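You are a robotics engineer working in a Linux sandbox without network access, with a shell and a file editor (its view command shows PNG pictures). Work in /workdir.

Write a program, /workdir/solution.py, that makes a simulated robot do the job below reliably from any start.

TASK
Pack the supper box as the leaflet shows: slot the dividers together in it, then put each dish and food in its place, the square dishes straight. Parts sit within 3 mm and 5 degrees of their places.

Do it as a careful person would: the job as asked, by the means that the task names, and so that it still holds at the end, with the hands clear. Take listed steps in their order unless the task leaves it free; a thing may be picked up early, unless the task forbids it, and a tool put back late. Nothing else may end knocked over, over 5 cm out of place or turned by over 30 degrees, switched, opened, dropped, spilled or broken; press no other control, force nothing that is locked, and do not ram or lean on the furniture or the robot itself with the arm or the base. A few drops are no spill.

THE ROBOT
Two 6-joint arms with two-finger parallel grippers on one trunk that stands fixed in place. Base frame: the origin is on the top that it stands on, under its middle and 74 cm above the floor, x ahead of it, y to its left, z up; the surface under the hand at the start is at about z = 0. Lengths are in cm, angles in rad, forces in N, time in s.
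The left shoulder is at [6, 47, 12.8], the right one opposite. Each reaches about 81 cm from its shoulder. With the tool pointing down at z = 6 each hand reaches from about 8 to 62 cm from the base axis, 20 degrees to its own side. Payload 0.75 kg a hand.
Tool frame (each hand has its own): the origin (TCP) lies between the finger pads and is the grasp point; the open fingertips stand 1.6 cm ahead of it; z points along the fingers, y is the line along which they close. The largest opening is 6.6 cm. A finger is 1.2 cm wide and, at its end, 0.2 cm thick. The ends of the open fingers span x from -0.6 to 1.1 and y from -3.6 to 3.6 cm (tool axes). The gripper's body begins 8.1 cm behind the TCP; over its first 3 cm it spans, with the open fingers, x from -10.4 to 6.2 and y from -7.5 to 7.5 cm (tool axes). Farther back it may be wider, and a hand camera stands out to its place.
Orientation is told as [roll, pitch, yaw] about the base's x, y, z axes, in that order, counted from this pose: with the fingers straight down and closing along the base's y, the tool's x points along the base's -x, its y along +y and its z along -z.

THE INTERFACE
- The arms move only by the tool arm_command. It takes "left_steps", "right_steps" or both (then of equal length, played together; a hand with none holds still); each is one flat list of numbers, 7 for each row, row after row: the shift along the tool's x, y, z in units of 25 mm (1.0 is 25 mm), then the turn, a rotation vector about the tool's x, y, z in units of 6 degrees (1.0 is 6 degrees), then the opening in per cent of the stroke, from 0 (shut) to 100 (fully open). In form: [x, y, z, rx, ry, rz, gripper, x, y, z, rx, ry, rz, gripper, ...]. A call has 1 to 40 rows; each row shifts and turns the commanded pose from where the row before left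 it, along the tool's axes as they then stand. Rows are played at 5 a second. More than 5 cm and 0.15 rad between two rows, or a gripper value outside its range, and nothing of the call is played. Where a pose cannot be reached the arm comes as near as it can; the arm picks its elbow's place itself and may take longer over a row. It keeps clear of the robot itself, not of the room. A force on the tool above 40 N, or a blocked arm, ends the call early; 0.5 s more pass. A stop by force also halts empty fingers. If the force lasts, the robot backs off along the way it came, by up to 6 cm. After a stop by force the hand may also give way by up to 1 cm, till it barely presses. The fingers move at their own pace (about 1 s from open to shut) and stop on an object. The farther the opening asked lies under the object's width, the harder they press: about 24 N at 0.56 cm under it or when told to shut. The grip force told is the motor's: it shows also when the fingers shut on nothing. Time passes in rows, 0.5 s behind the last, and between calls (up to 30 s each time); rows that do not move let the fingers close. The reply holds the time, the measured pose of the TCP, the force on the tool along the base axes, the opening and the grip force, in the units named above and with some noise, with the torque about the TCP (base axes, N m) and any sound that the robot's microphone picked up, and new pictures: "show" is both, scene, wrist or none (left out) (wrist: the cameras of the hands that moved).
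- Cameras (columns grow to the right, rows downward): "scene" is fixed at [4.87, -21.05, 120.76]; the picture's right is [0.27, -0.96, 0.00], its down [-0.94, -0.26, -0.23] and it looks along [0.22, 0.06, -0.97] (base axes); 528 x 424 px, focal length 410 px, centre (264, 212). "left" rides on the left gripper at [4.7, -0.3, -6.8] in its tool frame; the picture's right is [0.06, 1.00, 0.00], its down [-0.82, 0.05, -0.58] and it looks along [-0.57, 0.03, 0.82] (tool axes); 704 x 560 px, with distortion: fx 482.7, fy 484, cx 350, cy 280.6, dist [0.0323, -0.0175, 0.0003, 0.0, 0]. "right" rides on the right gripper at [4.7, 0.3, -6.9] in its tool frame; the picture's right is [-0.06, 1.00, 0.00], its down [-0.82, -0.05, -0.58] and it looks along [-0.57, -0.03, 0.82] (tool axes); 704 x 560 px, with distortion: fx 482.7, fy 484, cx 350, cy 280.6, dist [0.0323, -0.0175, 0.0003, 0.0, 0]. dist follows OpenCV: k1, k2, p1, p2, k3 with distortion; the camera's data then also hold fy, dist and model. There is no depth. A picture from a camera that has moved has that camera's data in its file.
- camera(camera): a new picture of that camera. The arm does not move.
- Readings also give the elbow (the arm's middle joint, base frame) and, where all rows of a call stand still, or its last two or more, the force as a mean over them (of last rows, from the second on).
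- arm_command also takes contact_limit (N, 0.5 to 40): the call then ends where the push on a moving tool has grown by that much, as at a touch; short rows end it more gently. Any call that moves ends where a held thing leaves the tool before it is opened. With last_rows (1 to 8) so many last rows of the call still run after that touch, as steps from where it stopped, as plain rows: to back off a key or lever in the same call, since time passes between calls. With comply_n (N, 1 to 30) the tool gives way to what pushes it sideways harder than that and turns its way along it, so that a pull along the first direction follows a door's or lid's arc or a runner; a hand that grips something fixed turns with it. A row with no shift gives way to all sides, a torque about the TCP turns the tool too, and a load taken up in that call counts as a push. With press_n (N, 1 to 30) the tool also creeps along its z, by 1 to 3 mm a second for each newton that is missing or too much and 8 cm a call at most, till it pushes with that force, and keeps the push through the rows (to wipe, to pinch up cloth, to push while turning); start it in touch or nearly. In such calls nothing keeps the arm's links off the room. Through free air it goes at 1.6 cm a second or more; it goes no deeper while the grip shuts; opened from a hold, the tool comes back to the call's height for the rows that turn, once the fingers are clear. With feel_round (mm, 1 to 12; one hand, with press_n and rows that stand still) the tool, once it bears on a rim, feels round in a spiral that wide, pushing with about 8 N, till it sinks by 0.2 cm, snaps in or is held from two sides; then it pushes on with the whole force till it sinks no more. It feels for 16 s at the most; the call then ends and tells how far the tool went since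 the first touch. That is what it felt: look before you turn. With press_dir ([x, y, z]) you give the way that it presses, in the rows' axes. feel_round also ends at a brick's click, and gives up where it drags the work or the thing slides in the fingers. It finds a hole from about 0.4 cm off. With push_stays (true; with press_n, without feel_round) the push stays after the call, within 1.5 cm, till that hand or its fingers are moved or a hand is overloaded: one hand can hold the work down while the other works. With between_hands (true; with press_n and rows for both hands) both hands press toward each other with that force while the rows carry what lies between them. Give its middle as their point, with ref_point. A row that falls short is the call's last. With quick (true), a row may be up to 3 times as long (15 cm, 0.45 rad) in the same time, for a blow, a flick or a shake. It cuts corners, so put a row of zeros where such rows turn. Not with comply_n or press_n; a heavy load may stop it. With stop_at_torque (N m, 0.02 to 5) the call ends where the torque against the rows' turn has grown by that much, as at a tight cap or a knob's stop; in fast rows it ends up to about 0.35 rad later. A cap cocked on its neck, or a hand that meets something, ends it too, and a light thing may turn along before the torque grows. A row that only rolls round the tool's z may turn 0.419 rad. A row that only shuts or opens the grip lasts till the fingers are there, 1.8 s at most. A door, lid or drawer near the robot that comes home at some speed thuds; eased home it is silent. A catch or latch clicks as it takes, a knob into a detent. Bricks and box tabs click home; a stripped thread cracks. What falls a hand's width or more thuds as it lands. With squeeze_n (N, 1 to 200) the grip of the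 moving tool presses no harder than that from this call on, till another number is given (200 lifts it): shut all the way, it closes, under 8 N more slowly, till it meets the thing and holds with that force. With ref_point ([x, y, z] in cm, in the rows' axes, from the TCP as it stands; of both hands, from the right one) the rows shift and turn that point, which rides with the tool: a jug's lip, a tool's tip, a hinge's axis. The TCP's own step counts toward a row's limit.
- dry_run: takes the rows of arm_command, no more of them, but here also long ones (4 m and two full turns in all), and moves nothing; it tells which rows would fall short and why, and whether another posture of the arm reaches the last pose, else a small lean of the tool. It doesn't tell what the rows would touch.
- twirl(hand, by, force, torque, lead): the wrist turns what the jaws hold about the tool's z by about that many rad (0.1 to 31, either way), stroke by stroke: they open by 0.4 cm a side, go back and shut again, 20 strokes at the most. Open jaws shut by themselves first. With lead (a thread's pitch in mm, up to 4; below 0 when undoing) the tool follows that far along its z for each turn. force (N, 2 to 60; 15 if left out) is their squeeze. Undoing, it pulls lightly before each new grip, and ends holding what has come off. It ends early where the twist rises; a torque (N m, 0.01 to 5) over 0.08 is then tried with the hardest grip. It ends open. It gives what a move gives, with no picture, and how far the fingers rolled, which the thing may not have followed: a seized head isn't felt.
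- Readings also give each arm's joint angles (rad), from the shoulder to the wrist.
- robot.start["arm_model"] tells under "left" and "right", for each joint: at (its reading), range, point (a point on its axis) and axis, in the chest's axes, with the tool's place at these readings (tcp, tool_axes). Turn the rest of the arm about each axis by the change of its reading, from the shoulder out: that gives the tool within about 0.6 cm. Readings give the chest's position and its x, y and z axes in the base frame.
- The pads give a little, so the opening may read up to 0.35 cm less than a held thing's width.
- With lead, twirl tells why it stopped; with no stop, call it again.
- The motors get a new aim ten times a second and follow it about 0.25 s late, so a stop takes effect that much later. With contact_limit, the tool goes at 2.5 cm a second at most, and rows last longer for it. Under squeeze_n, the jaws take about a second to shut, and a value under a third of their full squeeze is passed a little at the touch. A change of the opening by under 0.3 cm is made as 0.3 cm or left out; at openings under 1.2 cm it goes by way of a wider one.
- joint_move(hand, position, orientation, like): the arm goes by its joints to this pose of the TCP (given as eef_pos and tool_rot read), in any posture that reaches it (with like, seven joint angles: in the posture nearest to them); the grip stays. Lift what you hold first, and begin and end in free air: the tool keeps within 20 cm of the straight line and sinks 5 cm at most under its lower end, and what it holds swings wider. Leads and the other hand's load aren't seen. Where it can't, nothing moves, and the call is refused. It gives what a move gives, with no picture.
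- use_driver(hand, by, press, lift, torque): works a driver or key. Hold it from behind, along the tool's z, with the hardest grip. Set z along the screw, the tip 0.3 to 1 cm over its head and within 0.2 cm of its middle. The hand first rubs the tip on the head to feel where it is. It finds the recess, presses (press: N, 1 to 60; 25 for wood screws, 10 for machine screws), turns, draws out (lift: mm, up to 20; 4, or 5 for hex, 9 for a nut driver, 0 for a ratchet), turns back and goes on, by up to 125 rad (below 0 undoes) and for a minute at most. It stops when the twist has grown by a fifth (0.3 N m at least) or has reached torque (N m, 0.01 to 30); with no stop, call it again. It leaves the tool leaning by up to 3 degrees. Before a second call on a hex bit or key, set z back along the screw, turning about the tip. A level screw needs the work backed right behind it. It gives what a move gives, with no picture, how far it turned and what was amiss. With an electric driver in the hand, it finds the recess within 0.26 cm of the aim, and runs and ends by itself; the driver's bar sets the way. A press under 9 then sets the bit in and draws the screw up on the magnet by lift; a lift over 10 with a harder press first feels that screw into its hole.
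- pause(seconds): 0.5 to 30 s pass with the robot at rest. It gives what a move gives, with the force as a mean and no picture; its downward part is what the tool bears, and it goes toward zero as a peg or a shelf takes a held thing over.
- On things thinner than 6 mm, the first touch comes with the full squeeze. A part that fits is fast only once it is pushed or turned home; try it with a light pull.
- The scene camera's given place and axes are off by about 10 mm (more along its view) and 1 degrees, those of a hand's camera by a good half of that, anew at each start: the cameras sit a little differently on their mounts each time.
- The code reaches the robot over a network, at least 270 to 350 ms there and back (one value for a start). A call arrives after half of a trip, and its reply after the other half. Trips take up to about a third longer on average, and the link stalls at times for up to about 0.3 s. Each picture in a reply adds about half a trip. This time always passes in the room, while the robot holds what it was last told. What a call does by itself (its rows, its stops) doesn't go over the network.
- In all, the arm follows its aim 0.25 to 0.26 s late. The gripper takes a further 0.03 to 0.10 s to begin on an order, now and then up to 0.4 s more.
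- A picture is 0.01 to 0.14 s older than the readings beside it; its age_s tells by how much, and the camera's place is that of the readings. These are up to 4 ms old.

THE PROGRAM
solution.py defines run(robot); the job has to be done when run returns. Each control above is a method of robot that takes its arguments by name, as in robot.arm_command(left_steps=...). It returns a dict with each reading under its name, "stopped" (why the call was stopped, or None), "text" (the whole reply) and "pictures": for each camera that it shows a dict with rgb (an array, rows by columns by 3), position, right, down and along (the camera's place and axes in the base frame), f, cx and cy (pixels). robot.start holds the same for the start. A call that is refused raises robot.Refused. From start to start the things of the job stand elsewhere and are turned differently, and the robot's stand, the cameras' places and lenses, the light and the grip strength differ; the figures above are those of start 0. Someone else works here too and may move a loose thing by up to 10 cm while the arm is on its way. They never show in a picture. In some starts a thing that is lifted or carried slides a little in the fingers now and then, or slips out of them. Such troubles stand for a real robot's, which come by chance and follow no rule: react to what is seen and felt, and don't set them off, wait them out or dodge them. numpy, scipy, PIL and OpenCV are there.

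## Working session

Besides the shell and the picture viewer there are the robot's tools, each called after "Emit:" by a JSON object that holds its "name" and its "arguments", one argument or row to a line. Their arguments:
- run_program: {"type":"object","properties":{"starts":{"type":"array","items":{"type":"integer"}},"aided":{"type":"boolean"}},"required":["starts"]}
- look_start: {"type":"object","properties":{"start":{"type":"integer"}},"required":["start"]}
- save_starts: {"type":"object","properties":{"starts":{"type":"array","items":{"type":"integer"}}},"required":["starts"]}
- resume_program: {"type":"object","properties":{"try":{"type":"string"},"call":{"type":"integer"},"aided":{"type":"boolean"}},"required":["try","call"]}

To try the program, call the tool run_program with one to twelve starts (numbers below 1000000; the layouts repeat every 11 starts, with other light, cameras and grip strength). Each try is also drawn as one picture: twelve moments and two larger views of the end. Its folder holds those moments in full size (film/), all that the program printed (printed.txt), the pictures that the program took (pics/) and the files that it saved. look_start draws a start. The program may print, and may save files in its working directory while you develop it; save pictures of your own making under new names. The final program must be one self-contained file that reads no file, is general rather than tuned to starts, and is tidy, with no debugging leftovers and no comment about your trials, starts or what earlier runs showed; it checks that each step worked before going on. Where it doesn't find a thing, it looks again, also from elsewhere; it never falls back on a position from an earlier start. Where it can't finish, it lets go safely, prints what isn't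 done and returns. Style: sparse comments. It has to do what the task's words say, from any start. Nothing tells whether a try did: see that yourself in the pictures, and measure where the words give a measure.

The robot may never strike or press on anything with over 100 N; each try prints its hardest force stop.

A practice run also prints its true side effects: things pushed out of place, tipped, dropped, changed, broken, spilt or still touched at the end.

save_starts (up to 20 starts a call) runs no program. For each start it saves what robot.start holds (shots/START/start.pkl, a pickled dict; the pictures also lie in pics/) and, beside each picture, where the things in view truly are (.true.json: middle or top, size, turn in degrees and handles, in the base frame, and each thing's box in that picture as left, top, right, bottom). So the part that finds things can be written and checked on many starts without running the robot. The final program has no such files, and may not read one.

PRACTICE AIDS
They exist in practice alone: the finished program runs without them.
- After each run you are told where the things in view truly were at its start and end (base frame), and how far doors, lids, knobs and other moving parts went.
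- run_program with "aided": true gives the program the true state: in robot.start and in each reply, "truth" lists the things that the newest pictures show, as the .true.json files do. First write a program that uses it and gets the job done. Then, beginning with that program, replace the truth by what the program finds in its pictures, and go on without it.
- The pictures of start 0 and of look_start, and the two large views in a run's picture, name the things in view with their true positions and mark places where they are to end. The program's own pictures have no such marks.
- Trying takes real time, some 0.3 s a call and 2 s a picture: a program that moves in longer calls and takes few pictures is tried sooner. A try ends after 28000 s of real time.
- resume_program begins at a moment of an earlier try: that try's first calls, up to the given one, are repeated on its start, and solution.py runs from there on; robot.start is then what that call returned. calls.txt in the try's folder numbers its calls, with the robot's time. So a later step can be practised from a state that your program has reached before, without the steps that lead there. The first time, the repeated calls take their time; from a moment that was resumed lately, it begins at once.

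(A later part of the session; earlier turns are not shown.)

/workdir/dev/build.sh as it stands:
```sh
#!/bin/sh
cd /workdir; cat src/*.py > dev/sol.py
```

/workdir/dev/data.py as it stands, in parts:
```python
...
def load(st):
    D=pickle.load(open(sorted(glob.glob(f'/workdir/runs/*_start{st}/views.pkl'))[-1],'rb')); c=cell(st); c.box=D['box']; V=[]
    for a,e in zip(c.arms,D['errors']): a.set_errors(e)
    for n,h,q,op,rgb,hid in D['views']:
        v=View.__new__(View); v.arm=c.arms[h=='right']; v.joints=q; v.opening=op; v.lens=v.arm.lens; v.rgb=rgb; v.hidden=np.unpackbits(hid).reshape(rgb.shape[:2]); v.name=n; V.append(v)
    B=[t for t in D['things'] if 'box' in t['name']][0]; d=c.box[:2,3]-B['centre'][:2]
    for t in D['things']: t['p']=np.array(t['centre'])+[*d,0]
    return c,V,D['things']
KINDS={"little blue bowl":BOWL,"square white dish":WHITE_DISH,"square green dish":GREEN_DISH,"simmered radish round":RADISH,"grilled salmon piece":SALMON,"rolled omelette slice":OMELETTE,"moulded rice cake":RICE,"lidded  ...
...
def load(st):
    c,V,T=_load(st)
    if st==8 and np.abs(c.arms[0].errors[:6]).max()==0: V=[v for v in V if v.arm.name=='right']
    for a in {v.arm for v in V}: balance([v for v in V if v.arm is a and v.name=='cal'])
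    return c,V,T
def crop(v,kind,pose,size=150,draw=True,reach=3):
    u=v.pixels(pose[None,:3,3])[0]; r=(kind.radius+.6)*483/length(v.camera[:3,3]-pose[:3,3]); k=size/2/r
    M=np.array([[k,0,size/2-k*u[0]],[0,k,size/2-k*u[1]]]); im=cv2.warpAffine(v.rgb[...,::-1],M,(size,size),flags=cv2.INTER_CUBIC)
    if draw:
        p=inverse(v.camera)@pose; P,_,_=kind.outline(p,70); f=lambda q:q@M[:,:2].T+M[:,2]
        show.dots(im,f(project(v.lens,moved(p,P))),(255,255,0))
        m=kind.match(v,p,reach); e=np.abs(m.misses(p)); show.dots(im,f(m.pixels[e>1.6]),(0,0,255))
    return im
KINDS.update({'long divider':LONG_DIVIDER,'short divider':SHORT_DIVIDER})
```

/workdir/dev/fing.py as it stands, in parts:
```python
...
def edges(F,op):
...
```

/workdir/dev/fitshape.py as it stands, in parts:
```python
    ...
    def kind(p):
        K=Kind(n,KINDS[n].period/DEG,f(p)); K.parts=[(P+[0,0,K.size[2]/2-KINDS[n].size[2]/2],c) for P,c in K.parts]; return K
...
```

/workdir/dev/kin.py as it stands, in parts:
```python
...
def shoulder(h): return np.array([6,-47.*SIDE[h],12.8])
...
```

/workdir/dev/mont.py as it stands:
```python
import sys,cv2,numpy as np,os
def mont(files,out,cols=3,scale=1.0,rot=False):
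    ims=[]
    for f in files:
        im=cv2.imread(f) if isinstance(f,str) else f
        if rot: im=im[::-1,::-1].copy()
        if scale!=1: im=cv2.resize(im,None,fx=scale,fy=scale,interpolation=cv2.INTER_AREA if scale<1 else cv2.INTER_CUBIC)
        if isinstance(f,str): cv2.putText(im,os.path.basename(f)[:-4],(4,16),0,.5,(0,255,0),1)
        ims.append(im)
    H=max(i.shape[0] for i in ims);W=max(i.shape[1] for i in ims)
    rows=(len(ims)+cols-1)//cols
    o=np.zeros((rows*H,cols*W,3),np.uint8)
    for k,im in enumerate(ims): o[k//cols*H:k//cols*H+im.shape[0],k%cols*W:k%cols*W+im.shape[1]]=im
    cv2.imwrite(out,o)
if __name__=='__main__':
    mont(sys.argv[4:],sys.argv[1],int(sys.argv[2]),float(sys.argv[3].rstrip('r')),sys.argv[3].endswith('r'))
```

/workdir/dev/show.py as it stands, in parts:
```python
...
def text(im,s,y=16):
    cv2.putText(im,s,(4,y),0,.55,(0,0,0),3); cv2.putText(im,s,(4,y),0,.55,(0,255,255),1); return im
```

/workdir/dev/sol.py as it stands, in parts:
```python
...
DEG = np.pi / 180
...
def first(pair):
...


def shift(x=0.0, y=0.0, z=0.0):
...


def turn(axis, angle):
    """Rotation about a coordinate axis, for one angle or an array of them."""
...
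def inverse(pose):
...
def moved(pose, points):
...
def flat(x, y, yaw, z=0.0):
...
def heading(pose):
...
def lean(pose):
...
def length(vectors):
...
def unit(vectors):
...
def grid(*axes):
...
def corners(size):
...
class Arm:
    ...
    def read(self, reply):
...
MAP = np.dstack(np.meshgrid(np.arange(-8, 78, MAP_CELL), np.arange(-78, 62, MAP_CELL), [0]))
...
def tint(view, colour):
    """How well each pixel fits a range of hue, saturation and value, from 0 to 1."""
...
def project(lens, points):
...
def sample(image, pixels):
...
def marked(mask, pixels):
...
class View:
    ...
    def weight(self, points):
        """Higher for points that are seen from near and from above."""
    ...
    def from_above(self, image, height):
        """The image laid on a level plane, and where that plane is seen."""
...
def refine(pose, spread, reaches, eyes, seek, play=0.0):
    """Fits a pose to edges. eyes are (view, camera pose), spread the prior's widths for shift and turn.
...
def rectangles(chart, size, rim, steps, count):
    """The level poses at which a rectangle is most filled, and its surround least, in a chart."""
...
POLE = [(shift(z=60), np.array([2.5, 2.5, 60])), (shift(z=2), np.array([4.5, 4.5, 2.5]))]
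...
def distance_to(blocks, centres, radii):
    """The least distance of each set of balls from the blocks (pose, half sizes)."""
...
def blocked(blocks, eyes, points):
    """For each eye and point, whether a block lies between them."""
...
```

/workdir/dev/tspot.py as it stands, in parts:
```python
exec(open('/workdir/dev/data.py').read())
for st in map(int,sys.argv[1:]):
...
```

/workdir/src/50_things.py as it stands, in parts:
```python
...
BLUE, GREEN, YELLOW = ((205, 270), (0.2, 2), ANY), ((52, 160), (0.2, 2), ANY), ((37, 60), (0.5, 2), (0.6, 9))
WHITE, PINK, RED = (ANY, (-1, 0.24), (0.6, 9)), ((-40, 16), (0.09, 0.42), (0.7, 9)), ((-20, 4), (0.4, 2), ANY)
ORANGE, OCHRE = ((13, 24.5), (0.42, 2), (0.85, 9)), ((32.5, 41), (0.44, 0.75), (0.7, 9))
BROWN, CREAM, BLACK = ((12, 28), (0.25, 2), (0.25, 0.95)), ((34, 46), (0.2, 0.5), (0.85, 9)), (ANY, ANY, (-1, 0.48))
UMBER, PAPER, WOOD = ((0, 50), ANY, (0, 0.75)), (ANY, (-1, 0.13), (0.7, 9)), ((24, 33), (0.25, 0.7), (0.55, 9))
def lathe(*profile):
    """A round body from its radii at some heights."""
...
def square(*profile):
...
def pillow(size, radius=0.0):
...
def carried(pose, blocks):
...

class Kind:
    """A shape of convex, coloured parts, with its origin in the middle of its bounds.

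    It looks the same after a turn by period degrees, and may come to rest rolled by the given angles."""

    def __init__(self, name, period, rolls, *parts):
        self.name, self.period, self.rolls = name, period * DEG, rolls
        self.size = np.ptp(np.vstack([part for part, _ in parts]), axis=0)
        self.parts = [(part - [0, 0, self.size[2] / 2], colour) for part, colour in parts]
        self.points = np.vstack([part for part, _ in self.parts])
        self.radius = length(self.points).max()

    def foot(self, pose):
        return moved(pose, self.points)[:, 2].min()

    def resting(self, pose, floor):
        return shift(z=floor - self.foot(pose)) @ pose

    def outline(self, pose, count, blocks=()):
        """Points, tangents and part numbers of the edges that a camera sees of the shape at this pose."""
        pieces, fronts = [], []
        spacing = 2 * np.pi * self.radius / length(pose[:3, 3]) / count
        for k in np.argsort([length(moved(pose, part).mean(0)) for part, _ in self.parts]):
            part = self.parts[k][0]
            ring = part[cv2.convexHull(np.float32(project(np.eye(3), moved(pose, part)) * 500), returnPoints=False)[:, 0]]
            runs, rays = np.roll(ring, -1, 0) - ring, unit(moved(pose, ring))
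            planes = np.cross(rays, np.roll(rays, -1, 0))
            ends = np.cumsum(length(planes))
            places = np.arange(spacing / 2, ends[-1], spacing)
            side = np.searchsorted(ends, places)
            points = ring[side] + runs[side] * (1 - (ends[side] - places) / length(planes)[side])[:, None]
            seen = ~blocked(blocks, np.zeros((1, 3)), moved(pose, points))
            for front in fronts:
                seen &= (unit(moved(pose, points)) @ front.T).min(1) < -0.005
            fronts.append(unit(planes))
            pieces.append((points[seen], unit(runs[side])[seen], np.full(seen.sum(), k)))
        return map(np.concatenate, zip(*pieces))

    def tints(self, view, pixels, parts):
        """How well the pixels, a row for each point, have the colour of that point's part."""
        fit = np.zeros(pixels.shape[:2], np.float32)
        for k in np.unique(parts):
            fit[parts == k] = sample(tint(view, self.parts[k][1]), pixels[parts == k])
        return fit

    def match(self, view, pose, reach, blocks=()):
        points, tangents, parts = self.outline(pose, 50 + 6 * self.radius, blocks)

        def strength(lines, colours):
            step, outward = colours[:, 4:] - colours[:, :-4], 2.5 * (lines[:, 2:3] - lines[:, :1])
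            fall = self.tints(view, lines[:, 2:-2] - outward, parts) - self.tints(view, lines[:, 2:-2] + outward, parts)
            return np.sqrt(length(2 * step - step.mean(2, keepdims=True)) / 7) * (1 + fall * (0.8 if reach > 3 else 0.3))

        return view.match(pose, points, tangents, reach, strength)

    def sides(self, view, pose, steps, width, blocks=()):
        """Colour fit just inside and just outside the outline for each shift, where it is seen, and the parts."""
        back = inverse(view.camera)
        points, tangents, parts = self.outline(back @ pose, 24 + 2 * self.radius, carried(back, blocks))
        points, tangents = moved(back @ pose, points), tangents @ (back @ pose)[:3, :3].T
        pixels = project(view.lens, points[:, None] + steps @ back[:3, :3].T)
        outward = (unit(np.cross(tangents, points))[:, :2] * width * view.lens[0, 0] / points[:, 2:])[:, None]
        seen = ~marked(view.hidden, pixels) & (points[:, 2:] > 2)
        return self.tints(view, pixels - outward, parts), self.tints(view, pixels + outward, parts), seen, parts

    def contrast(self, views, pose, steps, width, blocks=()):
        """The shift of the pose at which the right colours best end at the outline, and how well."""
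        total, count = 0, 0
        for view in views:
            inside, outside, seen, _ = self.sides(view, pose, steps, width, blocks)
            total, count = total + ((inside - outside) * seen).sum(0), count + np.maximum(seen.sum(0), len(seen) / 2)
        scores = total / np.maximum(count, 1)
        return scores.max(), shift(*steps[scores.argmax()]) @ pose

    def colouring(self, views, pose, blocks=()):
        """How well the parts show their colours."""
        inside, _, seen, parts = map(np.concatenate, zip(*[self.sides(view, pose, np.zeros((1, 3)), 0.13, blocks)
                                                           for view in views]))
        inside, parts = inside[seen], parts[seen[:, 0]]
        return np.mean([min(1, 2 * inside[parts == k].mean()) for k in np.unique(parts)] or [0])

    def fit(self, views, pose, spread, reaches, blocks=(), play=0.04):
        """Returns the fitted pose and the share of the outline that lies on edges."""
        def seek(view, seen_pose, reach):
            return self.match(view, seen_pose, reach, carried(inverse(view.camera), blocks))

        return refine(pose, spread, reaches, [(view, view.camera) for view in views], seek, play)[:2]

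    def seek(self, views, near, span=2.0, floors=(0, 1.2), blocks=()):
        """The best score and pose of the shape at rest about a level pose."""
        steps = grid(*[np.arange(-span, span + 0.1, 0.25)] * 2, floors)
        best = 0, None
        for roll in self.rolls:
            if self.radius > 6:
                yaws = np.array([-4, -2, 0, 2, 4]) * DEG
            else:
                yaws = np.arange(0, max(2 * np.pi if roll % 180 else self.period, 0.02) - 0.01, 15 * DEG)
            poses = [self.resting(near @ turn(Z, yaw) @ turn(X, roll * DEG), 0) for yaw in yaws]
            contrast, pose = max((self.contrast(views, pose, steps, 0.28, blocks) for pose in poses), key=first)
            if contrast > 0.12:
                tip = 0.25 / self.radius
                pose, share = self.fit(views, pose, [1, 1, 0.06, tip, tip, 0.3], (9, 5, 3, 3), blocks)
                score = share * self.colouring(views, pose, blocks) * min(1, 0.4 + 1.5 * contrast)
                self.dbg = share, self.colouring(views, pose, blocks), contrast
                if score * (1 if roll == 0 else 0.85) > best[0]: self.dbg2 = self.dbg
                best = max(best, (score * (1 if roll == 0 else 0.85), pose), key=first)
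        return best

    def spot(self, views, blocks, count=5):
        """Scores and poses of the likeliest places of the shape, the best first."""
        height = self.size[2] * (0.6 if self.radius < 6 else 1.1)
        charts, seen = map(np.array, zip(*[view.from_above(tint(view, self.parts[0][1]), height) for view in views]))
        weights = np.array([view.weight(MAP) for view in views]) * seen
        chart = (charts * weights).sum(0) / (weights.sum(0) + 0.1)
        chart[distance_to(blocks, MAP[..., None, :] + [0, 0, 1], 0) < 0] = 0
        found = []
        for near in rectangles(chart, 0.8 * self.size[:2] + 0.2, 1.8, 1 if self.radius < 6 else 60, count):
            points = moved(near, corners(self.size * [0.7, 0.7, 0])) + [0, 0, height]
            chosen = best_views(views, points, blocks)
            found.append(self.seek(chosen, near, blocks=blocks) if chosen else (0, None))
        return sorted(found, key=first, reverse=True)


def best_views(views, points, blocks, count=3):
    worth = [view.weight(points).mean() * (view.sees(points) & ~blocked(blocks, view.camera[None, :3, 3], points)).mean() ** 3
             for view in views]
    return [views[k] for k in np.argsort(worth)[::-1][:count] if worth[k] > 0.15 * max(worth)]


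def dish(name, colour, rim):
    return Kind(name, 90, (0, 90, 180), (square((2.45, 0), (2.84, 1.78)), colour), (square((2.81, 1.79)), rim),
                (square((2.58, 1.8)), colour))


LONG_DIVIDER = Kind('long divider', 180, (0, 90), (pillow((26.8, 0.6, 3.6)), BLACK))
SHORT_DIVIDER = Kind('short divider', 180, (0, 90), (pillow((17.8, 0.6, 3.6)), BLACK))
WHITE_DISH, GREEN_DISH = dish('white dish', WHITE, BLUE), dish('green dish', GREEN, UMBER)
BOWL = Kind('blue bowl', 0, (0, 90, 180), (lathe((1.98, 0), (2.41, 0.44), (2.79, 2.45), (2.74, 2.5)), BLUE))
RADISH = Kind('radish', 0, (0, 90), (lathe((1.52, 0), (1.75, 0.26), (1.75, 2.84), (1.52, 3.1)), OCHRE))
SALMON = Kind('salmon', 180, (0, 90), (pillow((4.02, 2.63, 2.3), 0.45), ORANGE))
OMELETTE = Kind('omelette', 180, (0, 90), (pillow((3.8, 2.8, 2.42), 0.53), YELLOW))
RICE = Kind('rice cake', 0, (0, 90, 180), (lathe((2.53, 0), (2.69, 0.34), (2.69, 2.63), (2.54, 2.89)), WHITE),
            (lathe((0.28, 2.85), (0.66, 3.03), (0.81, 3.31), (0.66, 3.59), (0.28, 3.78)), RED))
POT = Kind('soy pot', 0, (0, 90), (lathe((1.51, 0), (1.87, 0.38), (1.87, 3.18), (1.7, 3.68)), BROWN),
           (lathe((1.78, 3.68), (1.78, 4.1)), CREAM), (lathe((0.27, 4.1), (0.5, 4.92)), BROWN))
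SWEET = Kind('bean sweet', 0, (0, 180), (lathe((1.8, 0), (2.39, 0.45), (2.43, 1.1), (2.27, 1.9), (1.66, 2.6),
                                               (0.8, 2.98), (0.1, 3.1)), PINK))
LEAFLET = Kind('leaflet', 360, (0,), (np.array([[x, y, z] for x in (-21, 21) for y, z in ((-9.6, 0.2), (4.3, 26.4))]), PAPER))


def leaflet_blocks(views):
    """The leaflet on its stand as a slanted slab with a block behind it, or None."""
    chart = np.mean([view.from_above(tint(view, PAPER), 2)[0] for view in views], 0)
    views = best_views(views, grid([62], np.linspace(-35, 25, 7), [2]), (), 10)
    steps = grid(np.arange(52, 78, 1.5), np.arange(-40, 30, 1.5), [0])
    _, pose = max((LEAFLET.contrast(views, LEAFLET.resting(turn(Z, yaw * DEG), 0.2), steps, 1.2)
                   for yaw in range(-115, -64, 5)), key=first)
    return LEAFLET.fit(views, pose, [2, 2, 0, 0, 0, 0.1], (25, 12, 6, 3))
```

View /workdir/w/a.png

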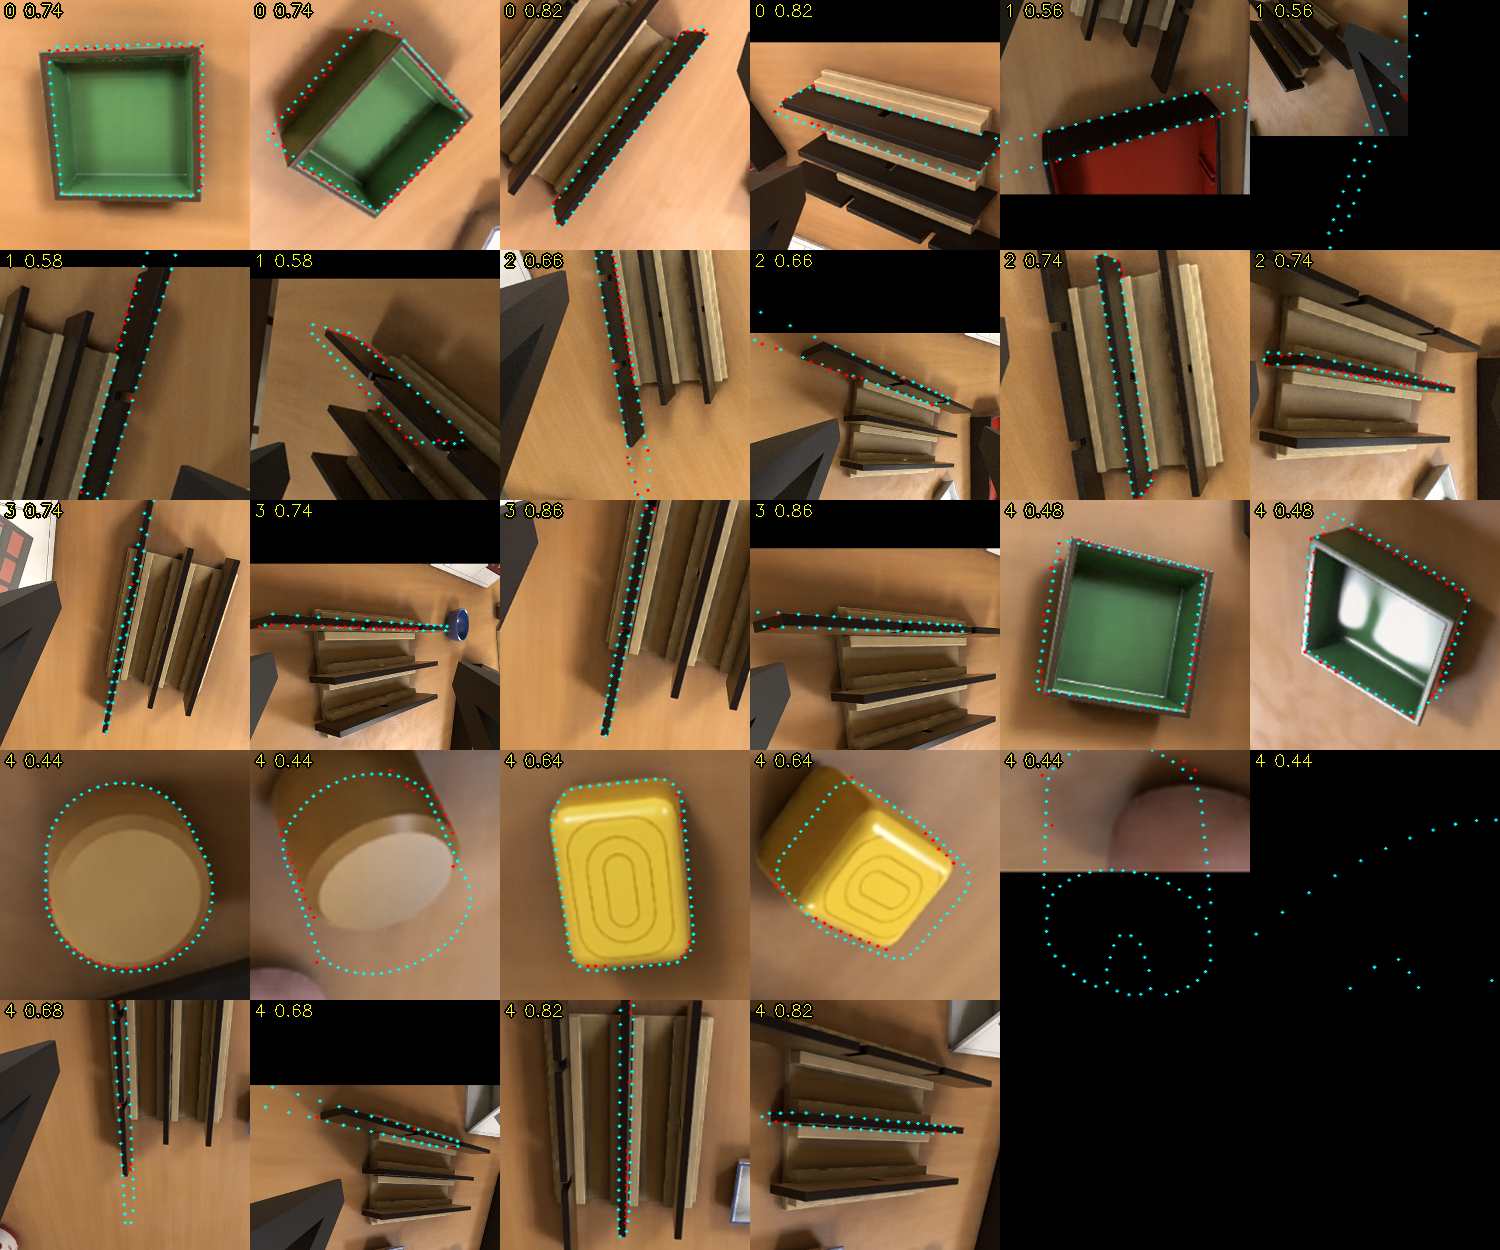

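View /workdir/w/b.png

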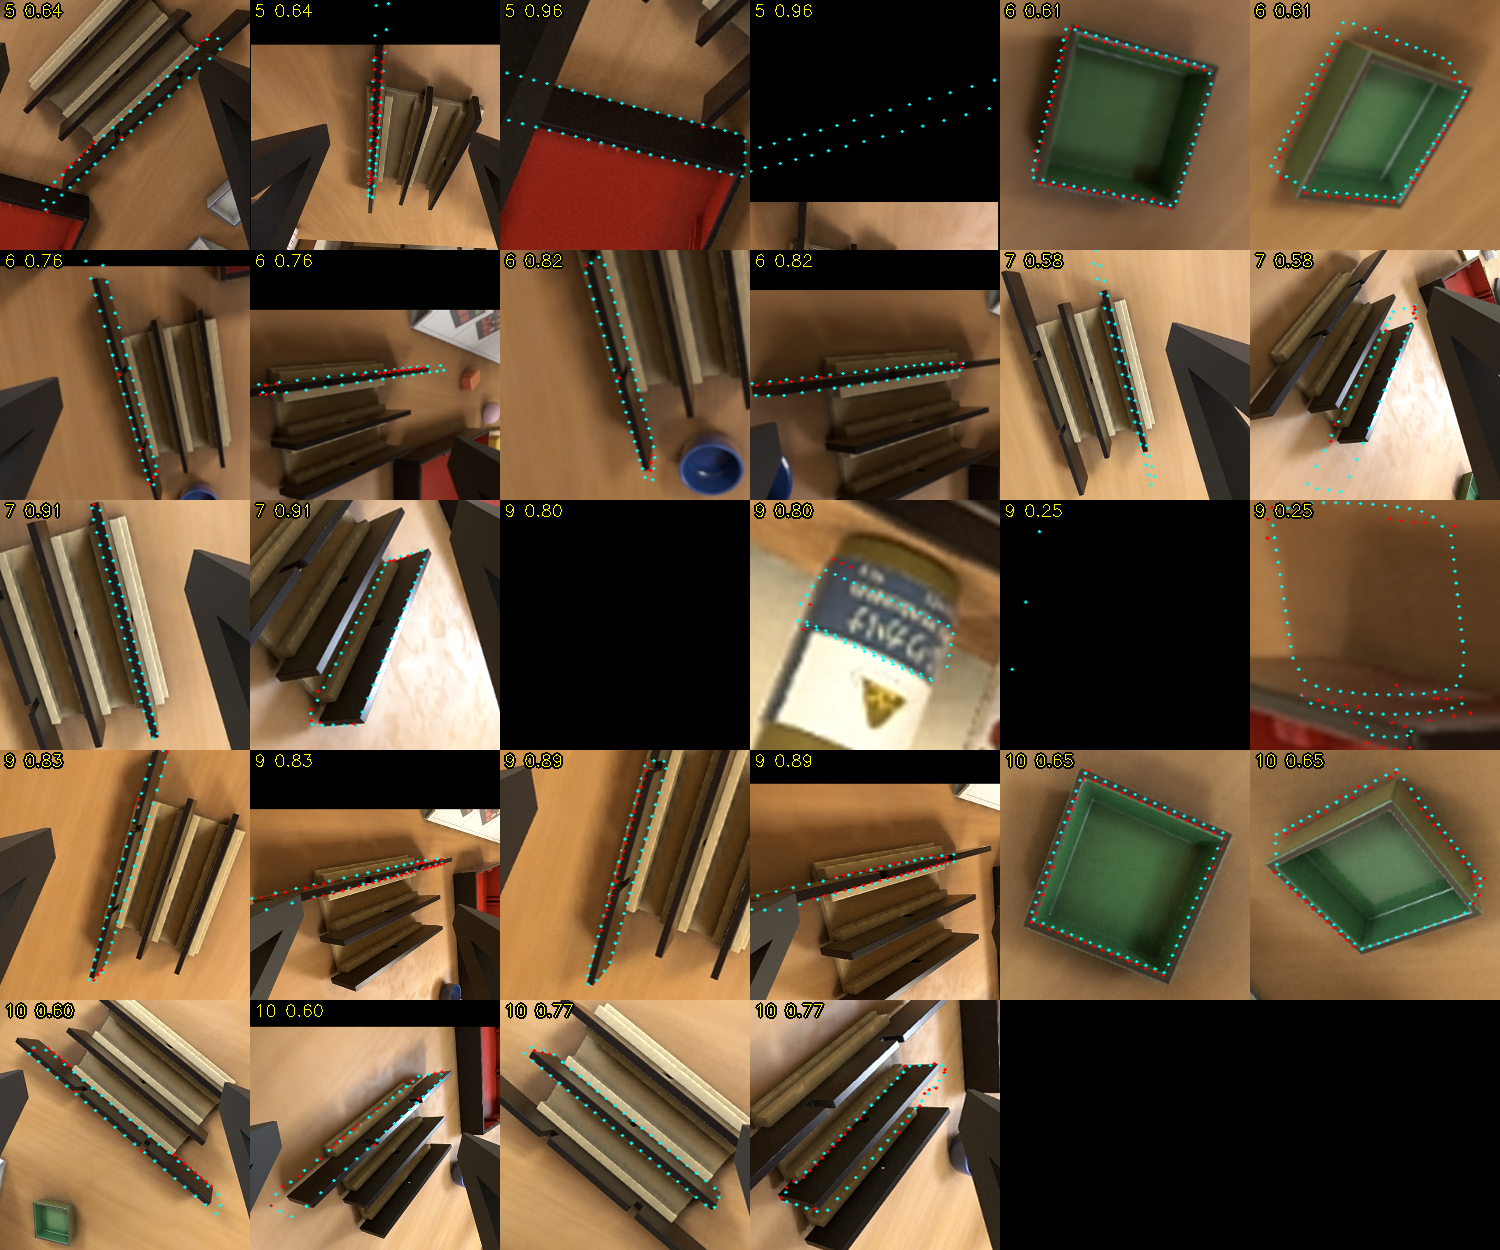

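```bash
cd /workdir && python3 - <<'E'
p='src/50_things.py'; s=open(p).read()
a=s.index('class Kind:'); b=s.index('def best_views')
s=s[:a]+'''class Kind:
    """A shape of convex, coloured parts, with its origin in the middle of its bounds.

    It looks the same after a turn by period degrees and may come to rest rolled by the given angles."""

    def __init__(self, name, period, rolls, parts, marks=(), floors=(0, 1.2), screens=()):
        self.name, self.period, self.rolls, self.floors = name, period * DEG, rolls, floors
        self.size = np.ptp(np.vstack([part for part, _ in parts]), axis=0)
        self.parts = [(part - [0, 0, self.size[2] / 2], colour) for part, colour in [*parts, *marks]]
        self.solids, self.screens = len(parts), list(screens)
        self.points = np.vstack([part for part, _ in self.parts])
        self.radius = length(self.points).max()

    def foot(self, pose):
        return moved(pose, self.points)[:, 2].min()

    def resting(self, pose, floor):
        return shift(z=floor - self.foot(pose)) @ pose

    def outline(self, pose, count, blocks=(), marks=True):
        """Points, tangents and part numbers of the edges that a camera sees of the shape at this pose."""
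        parts = [part for part, _ in self.parts[:None if marks else self.solids]]
        spacing = 2 * np.pi * min(self.radius, 7) / length(pose[:3, 3]) / count
        pieces, fronts = [], []
        for k in np.argsort([length(moved(pose, part).mean(0)) for part in parts]):
            pixels = np.float32(project(np.eye(3), moved(pose, parts[k])) * 500)
            ring = parts[k][cv2.convexHull(pixels, returnPoints=False)[:, 0]]
            runs, rays = np.roll(ring, -1, 0) - ring, unit(moved(pose, ring))
            planes = np.cross(rays, np.roll(rays, -1, 0))
            ends = np.cumsum(length(planes))
            places = np.arange(spacing / 2, ends[-1], spacing)
            side = np.searchsorted(ends, places)
            points = ring[side] + runs[side] * (1 - (ends[side] - places) / length(planes)[side])[:, None]
            seen = ~blocked([*blocks, *carried(pose, self.screens)], np.zeros((1, 3)), moved(pose, points))
            for front in fronts:
                seen &= (unit(moved(pose, points)) @ front.T).min(1) < -0.005
            fronts.append(unit(planes))
            pieces.append((points[seen], unit(runs[side])[seen], np.full(seen.sum(), k)))
        return map(np.concatenate, zip(*pieces))

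    def tints(self, view, pixels, parts):
        """How well the pixels, a row for each point, have the colour of that point's part."""
        fit = np.zeros(pixels.shape[:2], np.float32)
        for k in np.unique(parts):
            fit[parts == k] = sample(tint(view, self.parts[k][1]), pixels[parts == k])
        return fit

    def match(self, view, pose, reach, blocks=()):
        points, tangents, parts = self.outline(pose, 40 + 12 * min(self.radius, 7), blocks)

        def strength(lines, colours):
            step, outward = colours[:, 4:] - colours[:, :-4], 2.5 * (lines[:, 2:3] - lines[:, :1])
            inside, outside = (self.tints(view, lines[:, 2:-2] + way * outward, parts) for way in (-1, 1))
            rise = np.sqrt(length(2 * step - step.mean(2, keepdims=True)) / 7)
            return rise * (1 + (inside - outside) * (0.8 if reach > 3 else 0.3))

        return view.match(pose, points, tangents, reach, strength)

    def sides(self, view, pose, steps, width, blocks, marks):
        """Colour fit just inside and just outside the outline for each shift, where it is seen, and the parts."""
        back = inverse(view.camera)
        points, tangents, parts = self.outline(back @ pose, 20 + 3 * min(self.radius, 7), carried(back, blocks), marks)
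        points, tangents = moved(back @ pose, points), tangents @ (back @ pose)[:3, :3].T
        pixels = project(view.lens, points[:, None] + steps @ back[:3, :3].T)
        outward = (unit(np.cross(tangents, points))[:, :2] * width * view.lens[0, 0] / points[:, 2:])[:, None]
        seen = ~marked(view.hidden, pixels) & (points[:, 2:] > 2)
        return self.tints(view, pixels - outward, parts), self.tints(view, pixels + outward, parts), seen, parts

    def contrast(self, views, pose, steps, width=0.3, blocks=()):
        """How well the right colours end at the outline, at the best shift of the pose, and that pose."""
        total, count = 0, 0
        for view in views:
            inside, outside, seen, _ = self.sides(view, pose, steps, width, blocks, False)
            total, count = total + ((inside - outside) * seen).sum(0), count + np.maximum(seen.sum(0), 0.7 * len(seen))
        scores = total / np.maximum(count, 1)
        return scores.max(), shift(*steps[scores.argmax()]) @ pose

    def colouring(self, views, pose, blocks=()):
        """How well the parts show their colours."""
        samples = [self.sides(view, pose, np.zeros((1, 3)), 0.13, blocks, True) for view in views]
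        inside, _, seen, parts = map(np.concatenate, zip(*samples))
        inside, parts = inside[seen], parts[seen[:, 0]]
        return np.mean([min(1, 2 * inside[parts == k].mean()) for k in np.unique(parts)] or [0])

    def fit(self, views, pose, spread, reaches, blocks=(), play=0.04):
        """Returns the fitted pose and the share of the outline that lies on edges."""
        def seek(view, seen_pose, reach):
            return self.match(view, seen_pose, reach, carried(inverse(view.camera), blocks))

        return refine(pose, spread, reaches, [(view, view.camera) for view in views], seek, play)[:2]

    def align(self, views, near, roll, floor, blocks):
        """The best contrast and pose at rest, rolled by an angle, about a level pose."""
        steps = grid(*[np.arange(-2, 2.1, 0.25)] * 2, [0])
        span = max(2 * np.pi if roll % 180 else self.period, 0.02)
        yaws = np.arange(0, span - 0.01, 15 * DEG) if self.radius < 6 else np.arange(-2, 3) * 2.5 * DEG
        best = 0, None
        for _ in range(1 if self.radius < 6 else 3):
            poses = [self.resting(near @ turn(Z, yaw) @ turn(X, roll * DEG), floor) for yaw in yaws]
            best = max((self.contrast(views, pose, steps, blocks=blocks) for pose in poses), key=first)
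            near = flat(*best[1][:2, 3], heading(best[1]))
        return best

    def seek(self, views, near, blocks=(), floors=None):
        """The best score and pose of the shape at rest about a level pose."""
        best = 0, None
        for roll, floor in itertools.product(self.rolls, floors or self.floors):
            odds = 0.8 if roll else 1
            contrast, pose = self.align(views, near, roll, floor, blocks) if best[0] < odds else (0, None)
            if contrast > 0.1:
                tip = 0.6 / self.radius ** 2
                pose, share = self.fit(views, pose, [1, 1, 0.06, tip, tip, 0.3], (9, 5, 3, 3), blocks)
                score = odds * share * self.colouring(views, pose, blocks) * min(1, 0.4 + 1.5 * contrast)
                best = max(best, (score, pose), key=first)
        return best

    def spot(self, views, blocks, count, within=True):
        """Scores and poses at the likeliest places in a part of the map, the best first."""
        height, found = self.size[2] * 0.6 + min(self.floors), []
        for colour in dict.fromkeys(colour for _, colour in self.parts[:self.solids]):
            charts, seen = map(np.array, zip(*[view.from_above(tint(view, colour), height) for view in views]))
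            weights = np.array([view.weight(MAP) for view in views]) * seen
            chart = (charts * weights).sum(0) / (weights.sum(0) + 0.1) * within
            chart[distance_to(blocks, MAP[..., None, :] + [0, 0, 1], 0) < 0] = 0
            size = 0.8 * np.ptp(np.vstack([part for part, c in self.parts if c == colour]), axis=0)[:2] + 0.2
            for near in rectangles(chart, size, 1.8, 1 if self.radius < 6 else 45, count):
                chosen = best_views(views, moved(near, corners(self.size * [0.7, 0.7, 0])) + [0, 0, height], blocks)
                for yaw in (0, np.pi)[:1 + (self.period > 4)] if chosen else ():
                    found.append(self.seek(chosen, near @ turn(Z, yaw), blocks))
        return sorted([pair for pair in found if pair[0]], key=first, reverse=True)


'''+s[b:]
a=s.index('def dish(')
s=s[:a]+'''def dish(name, colour, rim):
    return Kind(name, 90, (0, 90, 180), [(square((2.45, 0), (2.84, 1.78)), colour)],
                [(square((2.81, 1.79)), rim), (square((2.58, 1.8)), colour)])


WHITE_DISH, GREEN_DISH = dish('white dish', WHITE, BLUE), dish('green dish', GREEN, UMBER)
BOWL = Kind('blue bowl', 0, (0, 90, 180), [(lathe((1.98, 0), (2.41, 0.44), (2.79, 2.45), (2.74, 2.5)), BLUE)])
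RADISH = Kind('radish', 0, (0, 90), [(lathe((1.52, 0), (1.75, 0.26), (1.75, 2.84), (1.52, 3.1)), OCHRE)])
SALMON = Kind('salmon', 180, (0, 90), [(pillow((4.02, 2.63, 2.3), 0.45), ORANGE)])
OMELETTE = Kind('omelette', 180, (0, 90), [(pillow((3.8, 2.8, 2.42), 0.53), YELLOW)])
RICE = Kind('rice cake', 0, (0, 90, 180),
            [(lathe((2.53, 0), (2.69, 0.34), (2.69, 2.63), (2.54, 2.89)), WHITE),
             (lathe((0.28, 2.85), (0.66, 3.03), (0.81, 3.31), (0.66, 3.59), (0.28, 3.78)), RED)])
POT = Kind('soy pot', 0, (0, 90),
           [(lathe((1.51, 0), (1.87, 0.38), (1.87, 3.18), (1.7, 3.68)), BROWN),
            (lathe((1.78, 3.68), (1.78, 4.1)), CREAM), (lathe((0.27, 4.1), (0.5, 4.92)), BROWN)])
SWEET = Kind('bean sweet', 0, (0, 180),
             [(lathe((1.8, 0), (2.39, 0.45), (2.43, 1.1), (2.27, 1.9), (1.66, 2.6), (0.8, 2.98), (0.1, 3.1)), PINK)])
LONG_DIVIDER = Kind('long divider', 180, (0, 90), [(pillow((26.8, 0.6, 3.6)), BLACK)], floors=(0,))
SHORT_DIVIDER = Kind('short divider', 180, (0, 90), [(pillow((17.8, 0.6, 3.6)), BLACK)], floors=(0,))

RACK_SLOTS = ((LONG_DIVIDER, 4.45), (SHORT_DIVIDER, 0), (SHORT_DIVIDER, -4.45))
RACK = shift(z=-1.6), np.array([7.5, 6.1, 0.8])
FULL_RACK = Kind('rack', 360, (0,), [(pillow(kind.size) + [0, y, 0], BLACK) for kind, y in RACK_SLOTS],
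                 floors=(0.6,), screens=[RACK])
LEAFLET = Kind('leaflet', 360, (0,), [(np.array([[x, y, z] for x in (-21, 21) for y, z in ((-9.6, 0), (4.3, 26.2))]), PAPER)])


def leaflet_blocks(views):
    """The leaflet on its stand as a slanted slab with a block behind it; none if it is not found."""
    views = sorted(views, key=lambda view: -tint(view, PAPER).sum())[:8]
    steps = grid(np.arange(50, 78, 1.5), np.arange(-40, 30, 1.5), [0])
    _, pose = max((LEAFLET.contrast(views, LEAFLET.resting(turn(Z, yaw * DEG), 0.2), steps, 1.2)
                   for yaw in range(-115, -64, 5)), key=first)
    pose, share = LEAFLET.fit(views, pose, [2, 2, 0, 0, 0, 0.1], (25, 12, 6, 3), play=0.1)
    print('leaf',pose[:2,3],heading(pose)/DEG,share)
    blocks = [(shift(y=-2.65) @ turn(X, 62 * DEG) @ shift(z=-2), np.array([21.2, 15, 2.1])),
              (shift(y=4, z=-3), np.array([21.2, 6, 10]))]
    return carried(pose, blocks) if share > 0.5 else []
'''
open(p,'w').write(s)
p='dev/data.py'; s=open(p).read()
s=s.replace("KINDS.update({'long divider':LONG_DIVIDER,'short divider':SHORT_DIVIDER})","KINDS.update({'divider rack':FULL_RACK})")
s=s.replace("    return c,V,T\ndef crop","    [t for t in T if t['name']=='divider rack'][0]['p'][2]=2.4\n    return c,V,T\ndef crop")
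open(p,'w').write(s)
E
dev/build.sh; cat > dev/tspot2.py <<'E'
exec(open('/workdir/dev/data.py').read())
import collections
out=collections.defaultdict(list); ims=[]; far=sys.argv[1][0]=='f'
for st in map(int,sys.argv[2:]):
    c,V,T=load(st); L=[t for t in T if t['name']=='leaflet'][0]; p=flat(*L['p'][:2],L['yaw']*DEG,13)
    blocks=leaflet_blocks([v for v in V if v.name=='cal'])+[(c.box@shift(z=2.2),np.array([14.4,9.9,2.2]))]+POLE+[(a.shoulder@shift(z=-10),np.array([9,9,3])) for a in c.arms]
    for n,K in KINDS.items():
        ts=[t for t in T if t['name']==n]; vs=[v for v in V if v.name==('cal' if far else n)]
        if not vs: continue
        F=K.spot(vs,blocks,4 if far else 2,far or length(MAP-ts[0]['p'])<14); s=''; bad=False; true=[];false=[0]
        for k,(sc,p) in enumerate(F):
            t=min(ts,key=lambda t:length(t['p']-p[:3,3])); d=length(t['p']-p[:3,3])
            if d<(2 if far else .7): s+=' [%.2f d%.2f tilt%d/%d]'%(sc,d,lean(p)/DEG,t['tilt']); bad|=abs(lean(p)/DEG-t['tilt'])>(30 if far else 7) and k<len(ts); true.append(sc)
            else: s+=' %.2f'%sc; bad|=k<len(ts); false.append(sc)
        out[K.name].append('%.2f/%.2f'%(max(true,default=0),max(false)))
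        if bad or max(true,default=0)<(.3 if far else .55):
            print(st,'BAD' if bad else '',K.name,s)
            if F:
                p=F[0][1]; ims+=[show.text(crop(v,K,p,200),'%d %.2f'%(st,F[0][0])) for v in (best_views(vs,p[None,:3,3],blocks)*2+vs)[:2]]
                ims+=[crop(v,K,shift(*ts[0]['p']),200,False) for v in (best_views(vs,ts[0]['p'][None],blocks)*2+vs)[:2]]
for n in out: print(n,*out[n])
if ims: mont(ims,'/workdir/w/%s.png'%sys.argv[1],8)
E
export OMP_NUM_THREADS=1; time (python3 dev/tspot2.py a 0 1 2 3 4 > /tmp/o1 2>&1 &  python3 dev/tspot2.py b 5 6 7 9 10 > /tmp/o2 2>&1; wait); cat /tmp/o1 /tmp/o2
```

```text
leaf [ 65.64 -12.88] -89.80008914091347 0.8681885125184094
0 BAD rack  0.49 0.41 0.40 0.35
leaf [65.53  6.59] -106.02415544321005 0.2336589030803907
leaf [ 65.7  -12.54] -92.14778476044684 0.9041963578780681
2 BAD rack  0.43 0.42 0.42 0.38
leaf [69.5  -3.86] -94.82464995246742 0.8970873786407767
leaf [ 61.1  -11.82] -88.84560453040004 0.5434782608695652
4  green dish  [0.48 d0.33 tilt0/0] 0.11
blue bowl 0.87/0.00 0.88/0.22 0.93/0.00 0.94/0.00 0.86/0.16
white dish 0.76/0.45 0.69/0.00 0.81/0.60 0.94/0.02 0.92/0.22
green dish 0.71/0.00 0.84/0.00 0.89/0.00 0.88/0.00 0.48/0.11
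radish 0.96/0.00 0.89/0.02 0.90/0.00 0.78/0.06 0.61/0.00
salmon 0.94/0.00 0.98/0.09 1.00/0.00 0.98/0.50 0.98/0.00
omelette 0.87/0.00 0.96/0.00 0.98/0.00 0.97/0.10 0.96/0.34
rice cake 0.90/0.24 0.93/0.10 0.92/0.13 0.88/0.41 0.87/0.00
soy pot 0.69/0.07 0.73/0.10 0.69/0.09 0.73/0.13 0.91/0.26
bean sweet 0.99/0.00 0.98/0.00 0.99/0.00 0.96/0.54 0.98/0.27
rack 0.00/0.49 0.84/0.40 0.00/0.43 0.87/0.68 0.93/0.30
leaf [ 63.68 -20.69] -94.66960573417688 0.8422847399829497
leaf [ 69.88 -14.21] -88.79506767350485 0.9299314546839299
6 BAD green dish  [0.63 d0.41 tilt175/0]
leaf [ 68.08 -10.9 ] -89.17539818512276 0.9447513812154696
7 BAD rack  0.29 0.26 0.20 0.17
leaf [68.97 11.53] -93.82662606208167 0.5947955390334573
leaf [ 68.48 -17.75] -87.34982710610522 0.8550295857988166
blue bowl 0.88/0.04 0.83/0.00 0.89/0.00 0.90/0.07 0.86/0.00
white dish 0.89/0.40 0.96/0.26 0.84/0.80 0.76/0.05 0.96/0.07
green dish 0.90/0.00 0.63/0.00 0.78/0.00 0.90/0.00 0.63/0.00
radish 0.90/0.00 0.90/0.00 0.77/0.01 1.00/0.05 1.00/0.01
salmon 0.99/0.00 1.00/0.00 0.96/0.03 0.97/0.00 1.00/0.00
omelette 0.92/0.33 0.97/0.00 0.97/0.37 1.00/0.13 0.97/0.00
rice cake 0.96/0.30 0.94/0.15 0.90/0.02 0.93/0.09 0.90/0.10
soy pot 0.89/0.15 0.83/0.06 0.90/0.11 0.88/0.13 0.62/0.14
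bean sweet 1.00/0.00 0.99/0.00 0.98/0.00 0.97/0.06 0.95/0.05
rack 0.91/0.39 0.85/0.34 0.00/0.29 0.91/0.28 0.92/0.68
real	0m27.429s
user	0m53.194s
sys	0m0.513s
```

```bash
cd /workdir && python3 - <<'E'
p='src/50_things.py'; s=open(p).read()
a=s.index('        steps = grid(*[np.arange(-2, 2.1, 0.25)] * 2, [0])'); b=s.index('    def seek(self')
s=s[:a]+'''        stages = [(np.arange(0, max(2 * np.pi if roll % 180 else self.period, 0.02) - 0.01, 15 * DEG), 2, 2)]
        if self.radius > 6:
            stages = [(np.array([-3, 0, 3]) * DEG, 7, 5), (np.arange(-2, 3) * DEG, 2, 1)]
        for yaws, along, across in stages:
            steps = grid(np.linspace(-along, along, 17), np.arange(-across, across + 0.1, 0.25), [0]) @ near[:3, :3].T
            poses = [self.resting(near @ turn(Z, yaw) @ turn(X, roll * DEG), floor) for yaw in yaws]
            contrast, pose = max((self.contrast(views, pose, steps, blocks=blocks) for pose in poses), key=first)
            near = flat(*pose[:2, 3], heading(pose))
        return contrast, pose

'''+s[b:]
s=s.replace('''        for colour in dict.fromkeys(colour for _, colour in self.parts[:self.solids]):
''','''        for colour, part in {colour: part for part, colour in self.parts[self.solids - 1::-1]}.items():
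''').replace('''            size = 0.8 * np.ptp(np.vstack([part for part, c in self.parts if c == colour]), axis=0)[:2] + 0.2
''','''            size = 0.8 * np.ptp(part, axis=0)[:2] + 0.4
''')
s=s.replace('''    views = sorted(views, key=lambda view: -tint(view, PAPER).sum())[:8]
''','')
s=s.replace('''    pose, share = LEAFLET.fit(views,''','''    views = sorted(views, key=lambda view: -LEAFLET.contrast([view], pose, np.zeros((1, 3)), 1.2)[0])[:5]
    pose, share = LEAFLET.fit(views,''')
open(p,'w').write(s)
E
dev/build.sh; export OMP_NUM_THREADS=1; time (python3 dev/tspot2.py a 0 1 2 3 4 5 6 7 9 10 > /tmp/o1 2>&1 &  python3 dev/tspot2.py f 0 1 2 3 4 5 6 7 9 10 > /tmp/o2 2>&1; wait); cat /tmp/o1; grep -v leaf /tmp/o2
```

```text
leaf [ 65.63 -12.81] -89.79643982843166 0.8341463414634146
leaf [67.54  5.35] -91.93401710986238 0.7743271221532091
leaf [ 65.85 -12.53] -92.13935680042111 0.9087837837837838
leaf [69.65 -3.88] -94.73693579742205 0.9084249084249084
leaf [ 60.61 -11.84] -86.33667854280958 0.7954545454545454
4  green dish  [0.48 d0.33 tilt0/0] 0.11
leaf [ 63.76 -20.69] -94.64572153110606 0.8596881959910914
leaf [ 69.96 -14.19] -88.59843799003664 0.8810612991765783
6 BAD green dish  [0.63 d0.41 tilt175/0]
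leaf [ 68.17 -10.81] -89.13938713704266 0.9349593495934959
leaf [68.28  0.92] -93.87193745549149 0.8476658476658476
leaf [ 68.49 -17.74] -87.40285335312417 0.8841607565011821
blue bowl 0.87/0.00 0.88/0.22 0.93/0.00 0.94/0.00 0.86/0.00 0.88/0.04 0.83/0.00 0.89/0.00 0.90/0.07 0.86/0.00
white dish 0.76/0.45 0.69/0.00 0.81/0.60 0.94/0.02 0.92/0.19 0.89/0.39 0.96/0.00 0.84/0.80 0.76/0.05 0.96/0.07
green dish 0.70/0.21 0.84/0.00 0.89/0.23 0.88/0.00 0.48/0.11 0.90/0.00 0.63/0.00 0.78/0.14 0.90/0.00 0.63/0.00
radish 0.96/0.00 0.89/0.02 0.90/0.00 0.78/0.06 0.61/0.00 0.90/0.00 0.90/0.00 0.77/0.01 1.00/0.05 1.00/0.01
salmon 0.94/0.00 0.98/0.09 1.00/0.00 0.98/0.50 0.98/0.54 0.99/0.00 1.00/0.00 0.96/0.03 0.97/0.00 1.00/0.00
omelette 0.87/0.00 0.96/0.00 0.98/0.00 0.97/0.10 0.96/0.00 0.92/0.00 0.97/0.35 0.97/0.37 1.00/0.00 0.97/0.00
rice cake 0.90/0.24 0.93/0.10 0.92/0.13 0.88/0.41 0.87/0.00 0.96/0.30 0.94/0.15 0.90/0.02 0.93/0.09 0.90/0.10
soy pot 0.69/0.07 0.73/0.10 0.69/0.09 0.73/0.13 0.91/0.26 0.89/0.15 0.83/0.06 0.90/0.11 0.88/0.13 0.62/0.14
bean sweet 0.99/0.00 0.98/0.00 0.99/0.00 0.96/0.54 0.98/0.27 1.00/0.00 0.99/0.00 0.98/0.00 0.97/0.06 0.95/0.05
rack 0.84/0.65 0.84/0.65 0.93/0.42 0.87/0.69 0.93/0.71 0.91/0.70 0.85/0.69 0.92/0.51 0.91/0.00 0.92/0.69
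0 BAD white dish  [0.70 d1.25 tilt174/0] 0.43 0.13 0.12
0 BAD omelette  0.47 0.25 0.07 0.06
0 BAD rice cake  0.74 [0.69 d0.30 tilt0/0] [0.69 d0.30 tilt0/0] 0.45 0.14 0.08
1 BAD white dish  [0.67 d1.27 tilt175/0] 0.41 0.30 0.23
3 BAD white dish  [0.67 d1.30 tilt172/0] 0.54 0.23 0.15
3 BAD radish  [0.60 d0.44 tilt1/90] 0.20 0.12 0.06
3 BAD bean sweet  0.64 [0.60 d0.42 tilt4/0]
6 BAD white dish  [0.68 d1.27 tilt175/0] 0.25 0.24 0.16
9 BAD bean sweet  0.54 [0.35 d0.50 tilt12/0]
10 BAD white dish  [0.61 d0.24 tilt178/0] 0.40 0.30 0.16
blue bowl 0.89/0.18 0.94/0.14 0.83/0.08 0.67/0.27 0.79/0.18 0.75/0.14 0.73/0.20 0.60/0.17 0.78/0.19 0.82/0.07
white dish 0.70/0.43 0.67/0.41 0.80/0.48 0.67/0.54 0.53/0.48 0.72/0.23 0.68/0.25 0.72/0.36 0.69/0.59 0.61/0.40
green dish 0.82/0.09 0.68/0.19 0.37/0.13 0.94/0.03 0.71/0.25 0.83/0.21 0.76/0.13 0.66/0.03 0.59/0.10 0.50/0.44
radish 0.92/0.27 0.86/0.37 0.91/0.24 0.60/0.20 0.80/0.23 0.87/0.05 0.80/0.18 0.96/0.45 0.61/0.29 0.93/0.08
salmon 0.98/0.00 0.96/0.00 1.00/0.09 0.79/0.10 0.94/0.00 0.93/0.00 1.00/0.03 0.98/0.00 1.00/0.06 0.98/0.00
omelette 0.00/0.47 0.99/0.09 0.99/0.06 0.75/0.00 0.70/0.00 0.97/0.04 0.98/0.06 0.83/0.07 0.92/0.03 0.99/0.00
rice cake 0.69/0.74 0.78/0.36 0.77/0.48 0.97/0.68 0.80/0.52 0.98/0.29 0.97/0.29 0.82/0.26 0.90/0.60 0.92/0.42
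soy pot 0.41/0.27 0.60/0.14 0.55/0.26 0.61/0.20 0.76/0.16 0.83/0.20 0.63/0.61 0.68/0.23 0.51/0.25 0.44/0.20
bean sweet 0.83/0.46 0.99/0.31 0.97/0.54 0.60/0.64 0.99/0.00 0.98/0.63 0.96/0.48 0.94/0.56 0.35/0.54 0.95/0.27
rack 0.94/0.48 0.91/0.07 0.94/0.26 0.95/0.36 0.94/0.49 0.96/0.00 0.96/0.00 0.99/0.61 0.90/0.57 0.94/0.00
real	3m7.474s
user	4m6.940s
sys	0m1.426s
```

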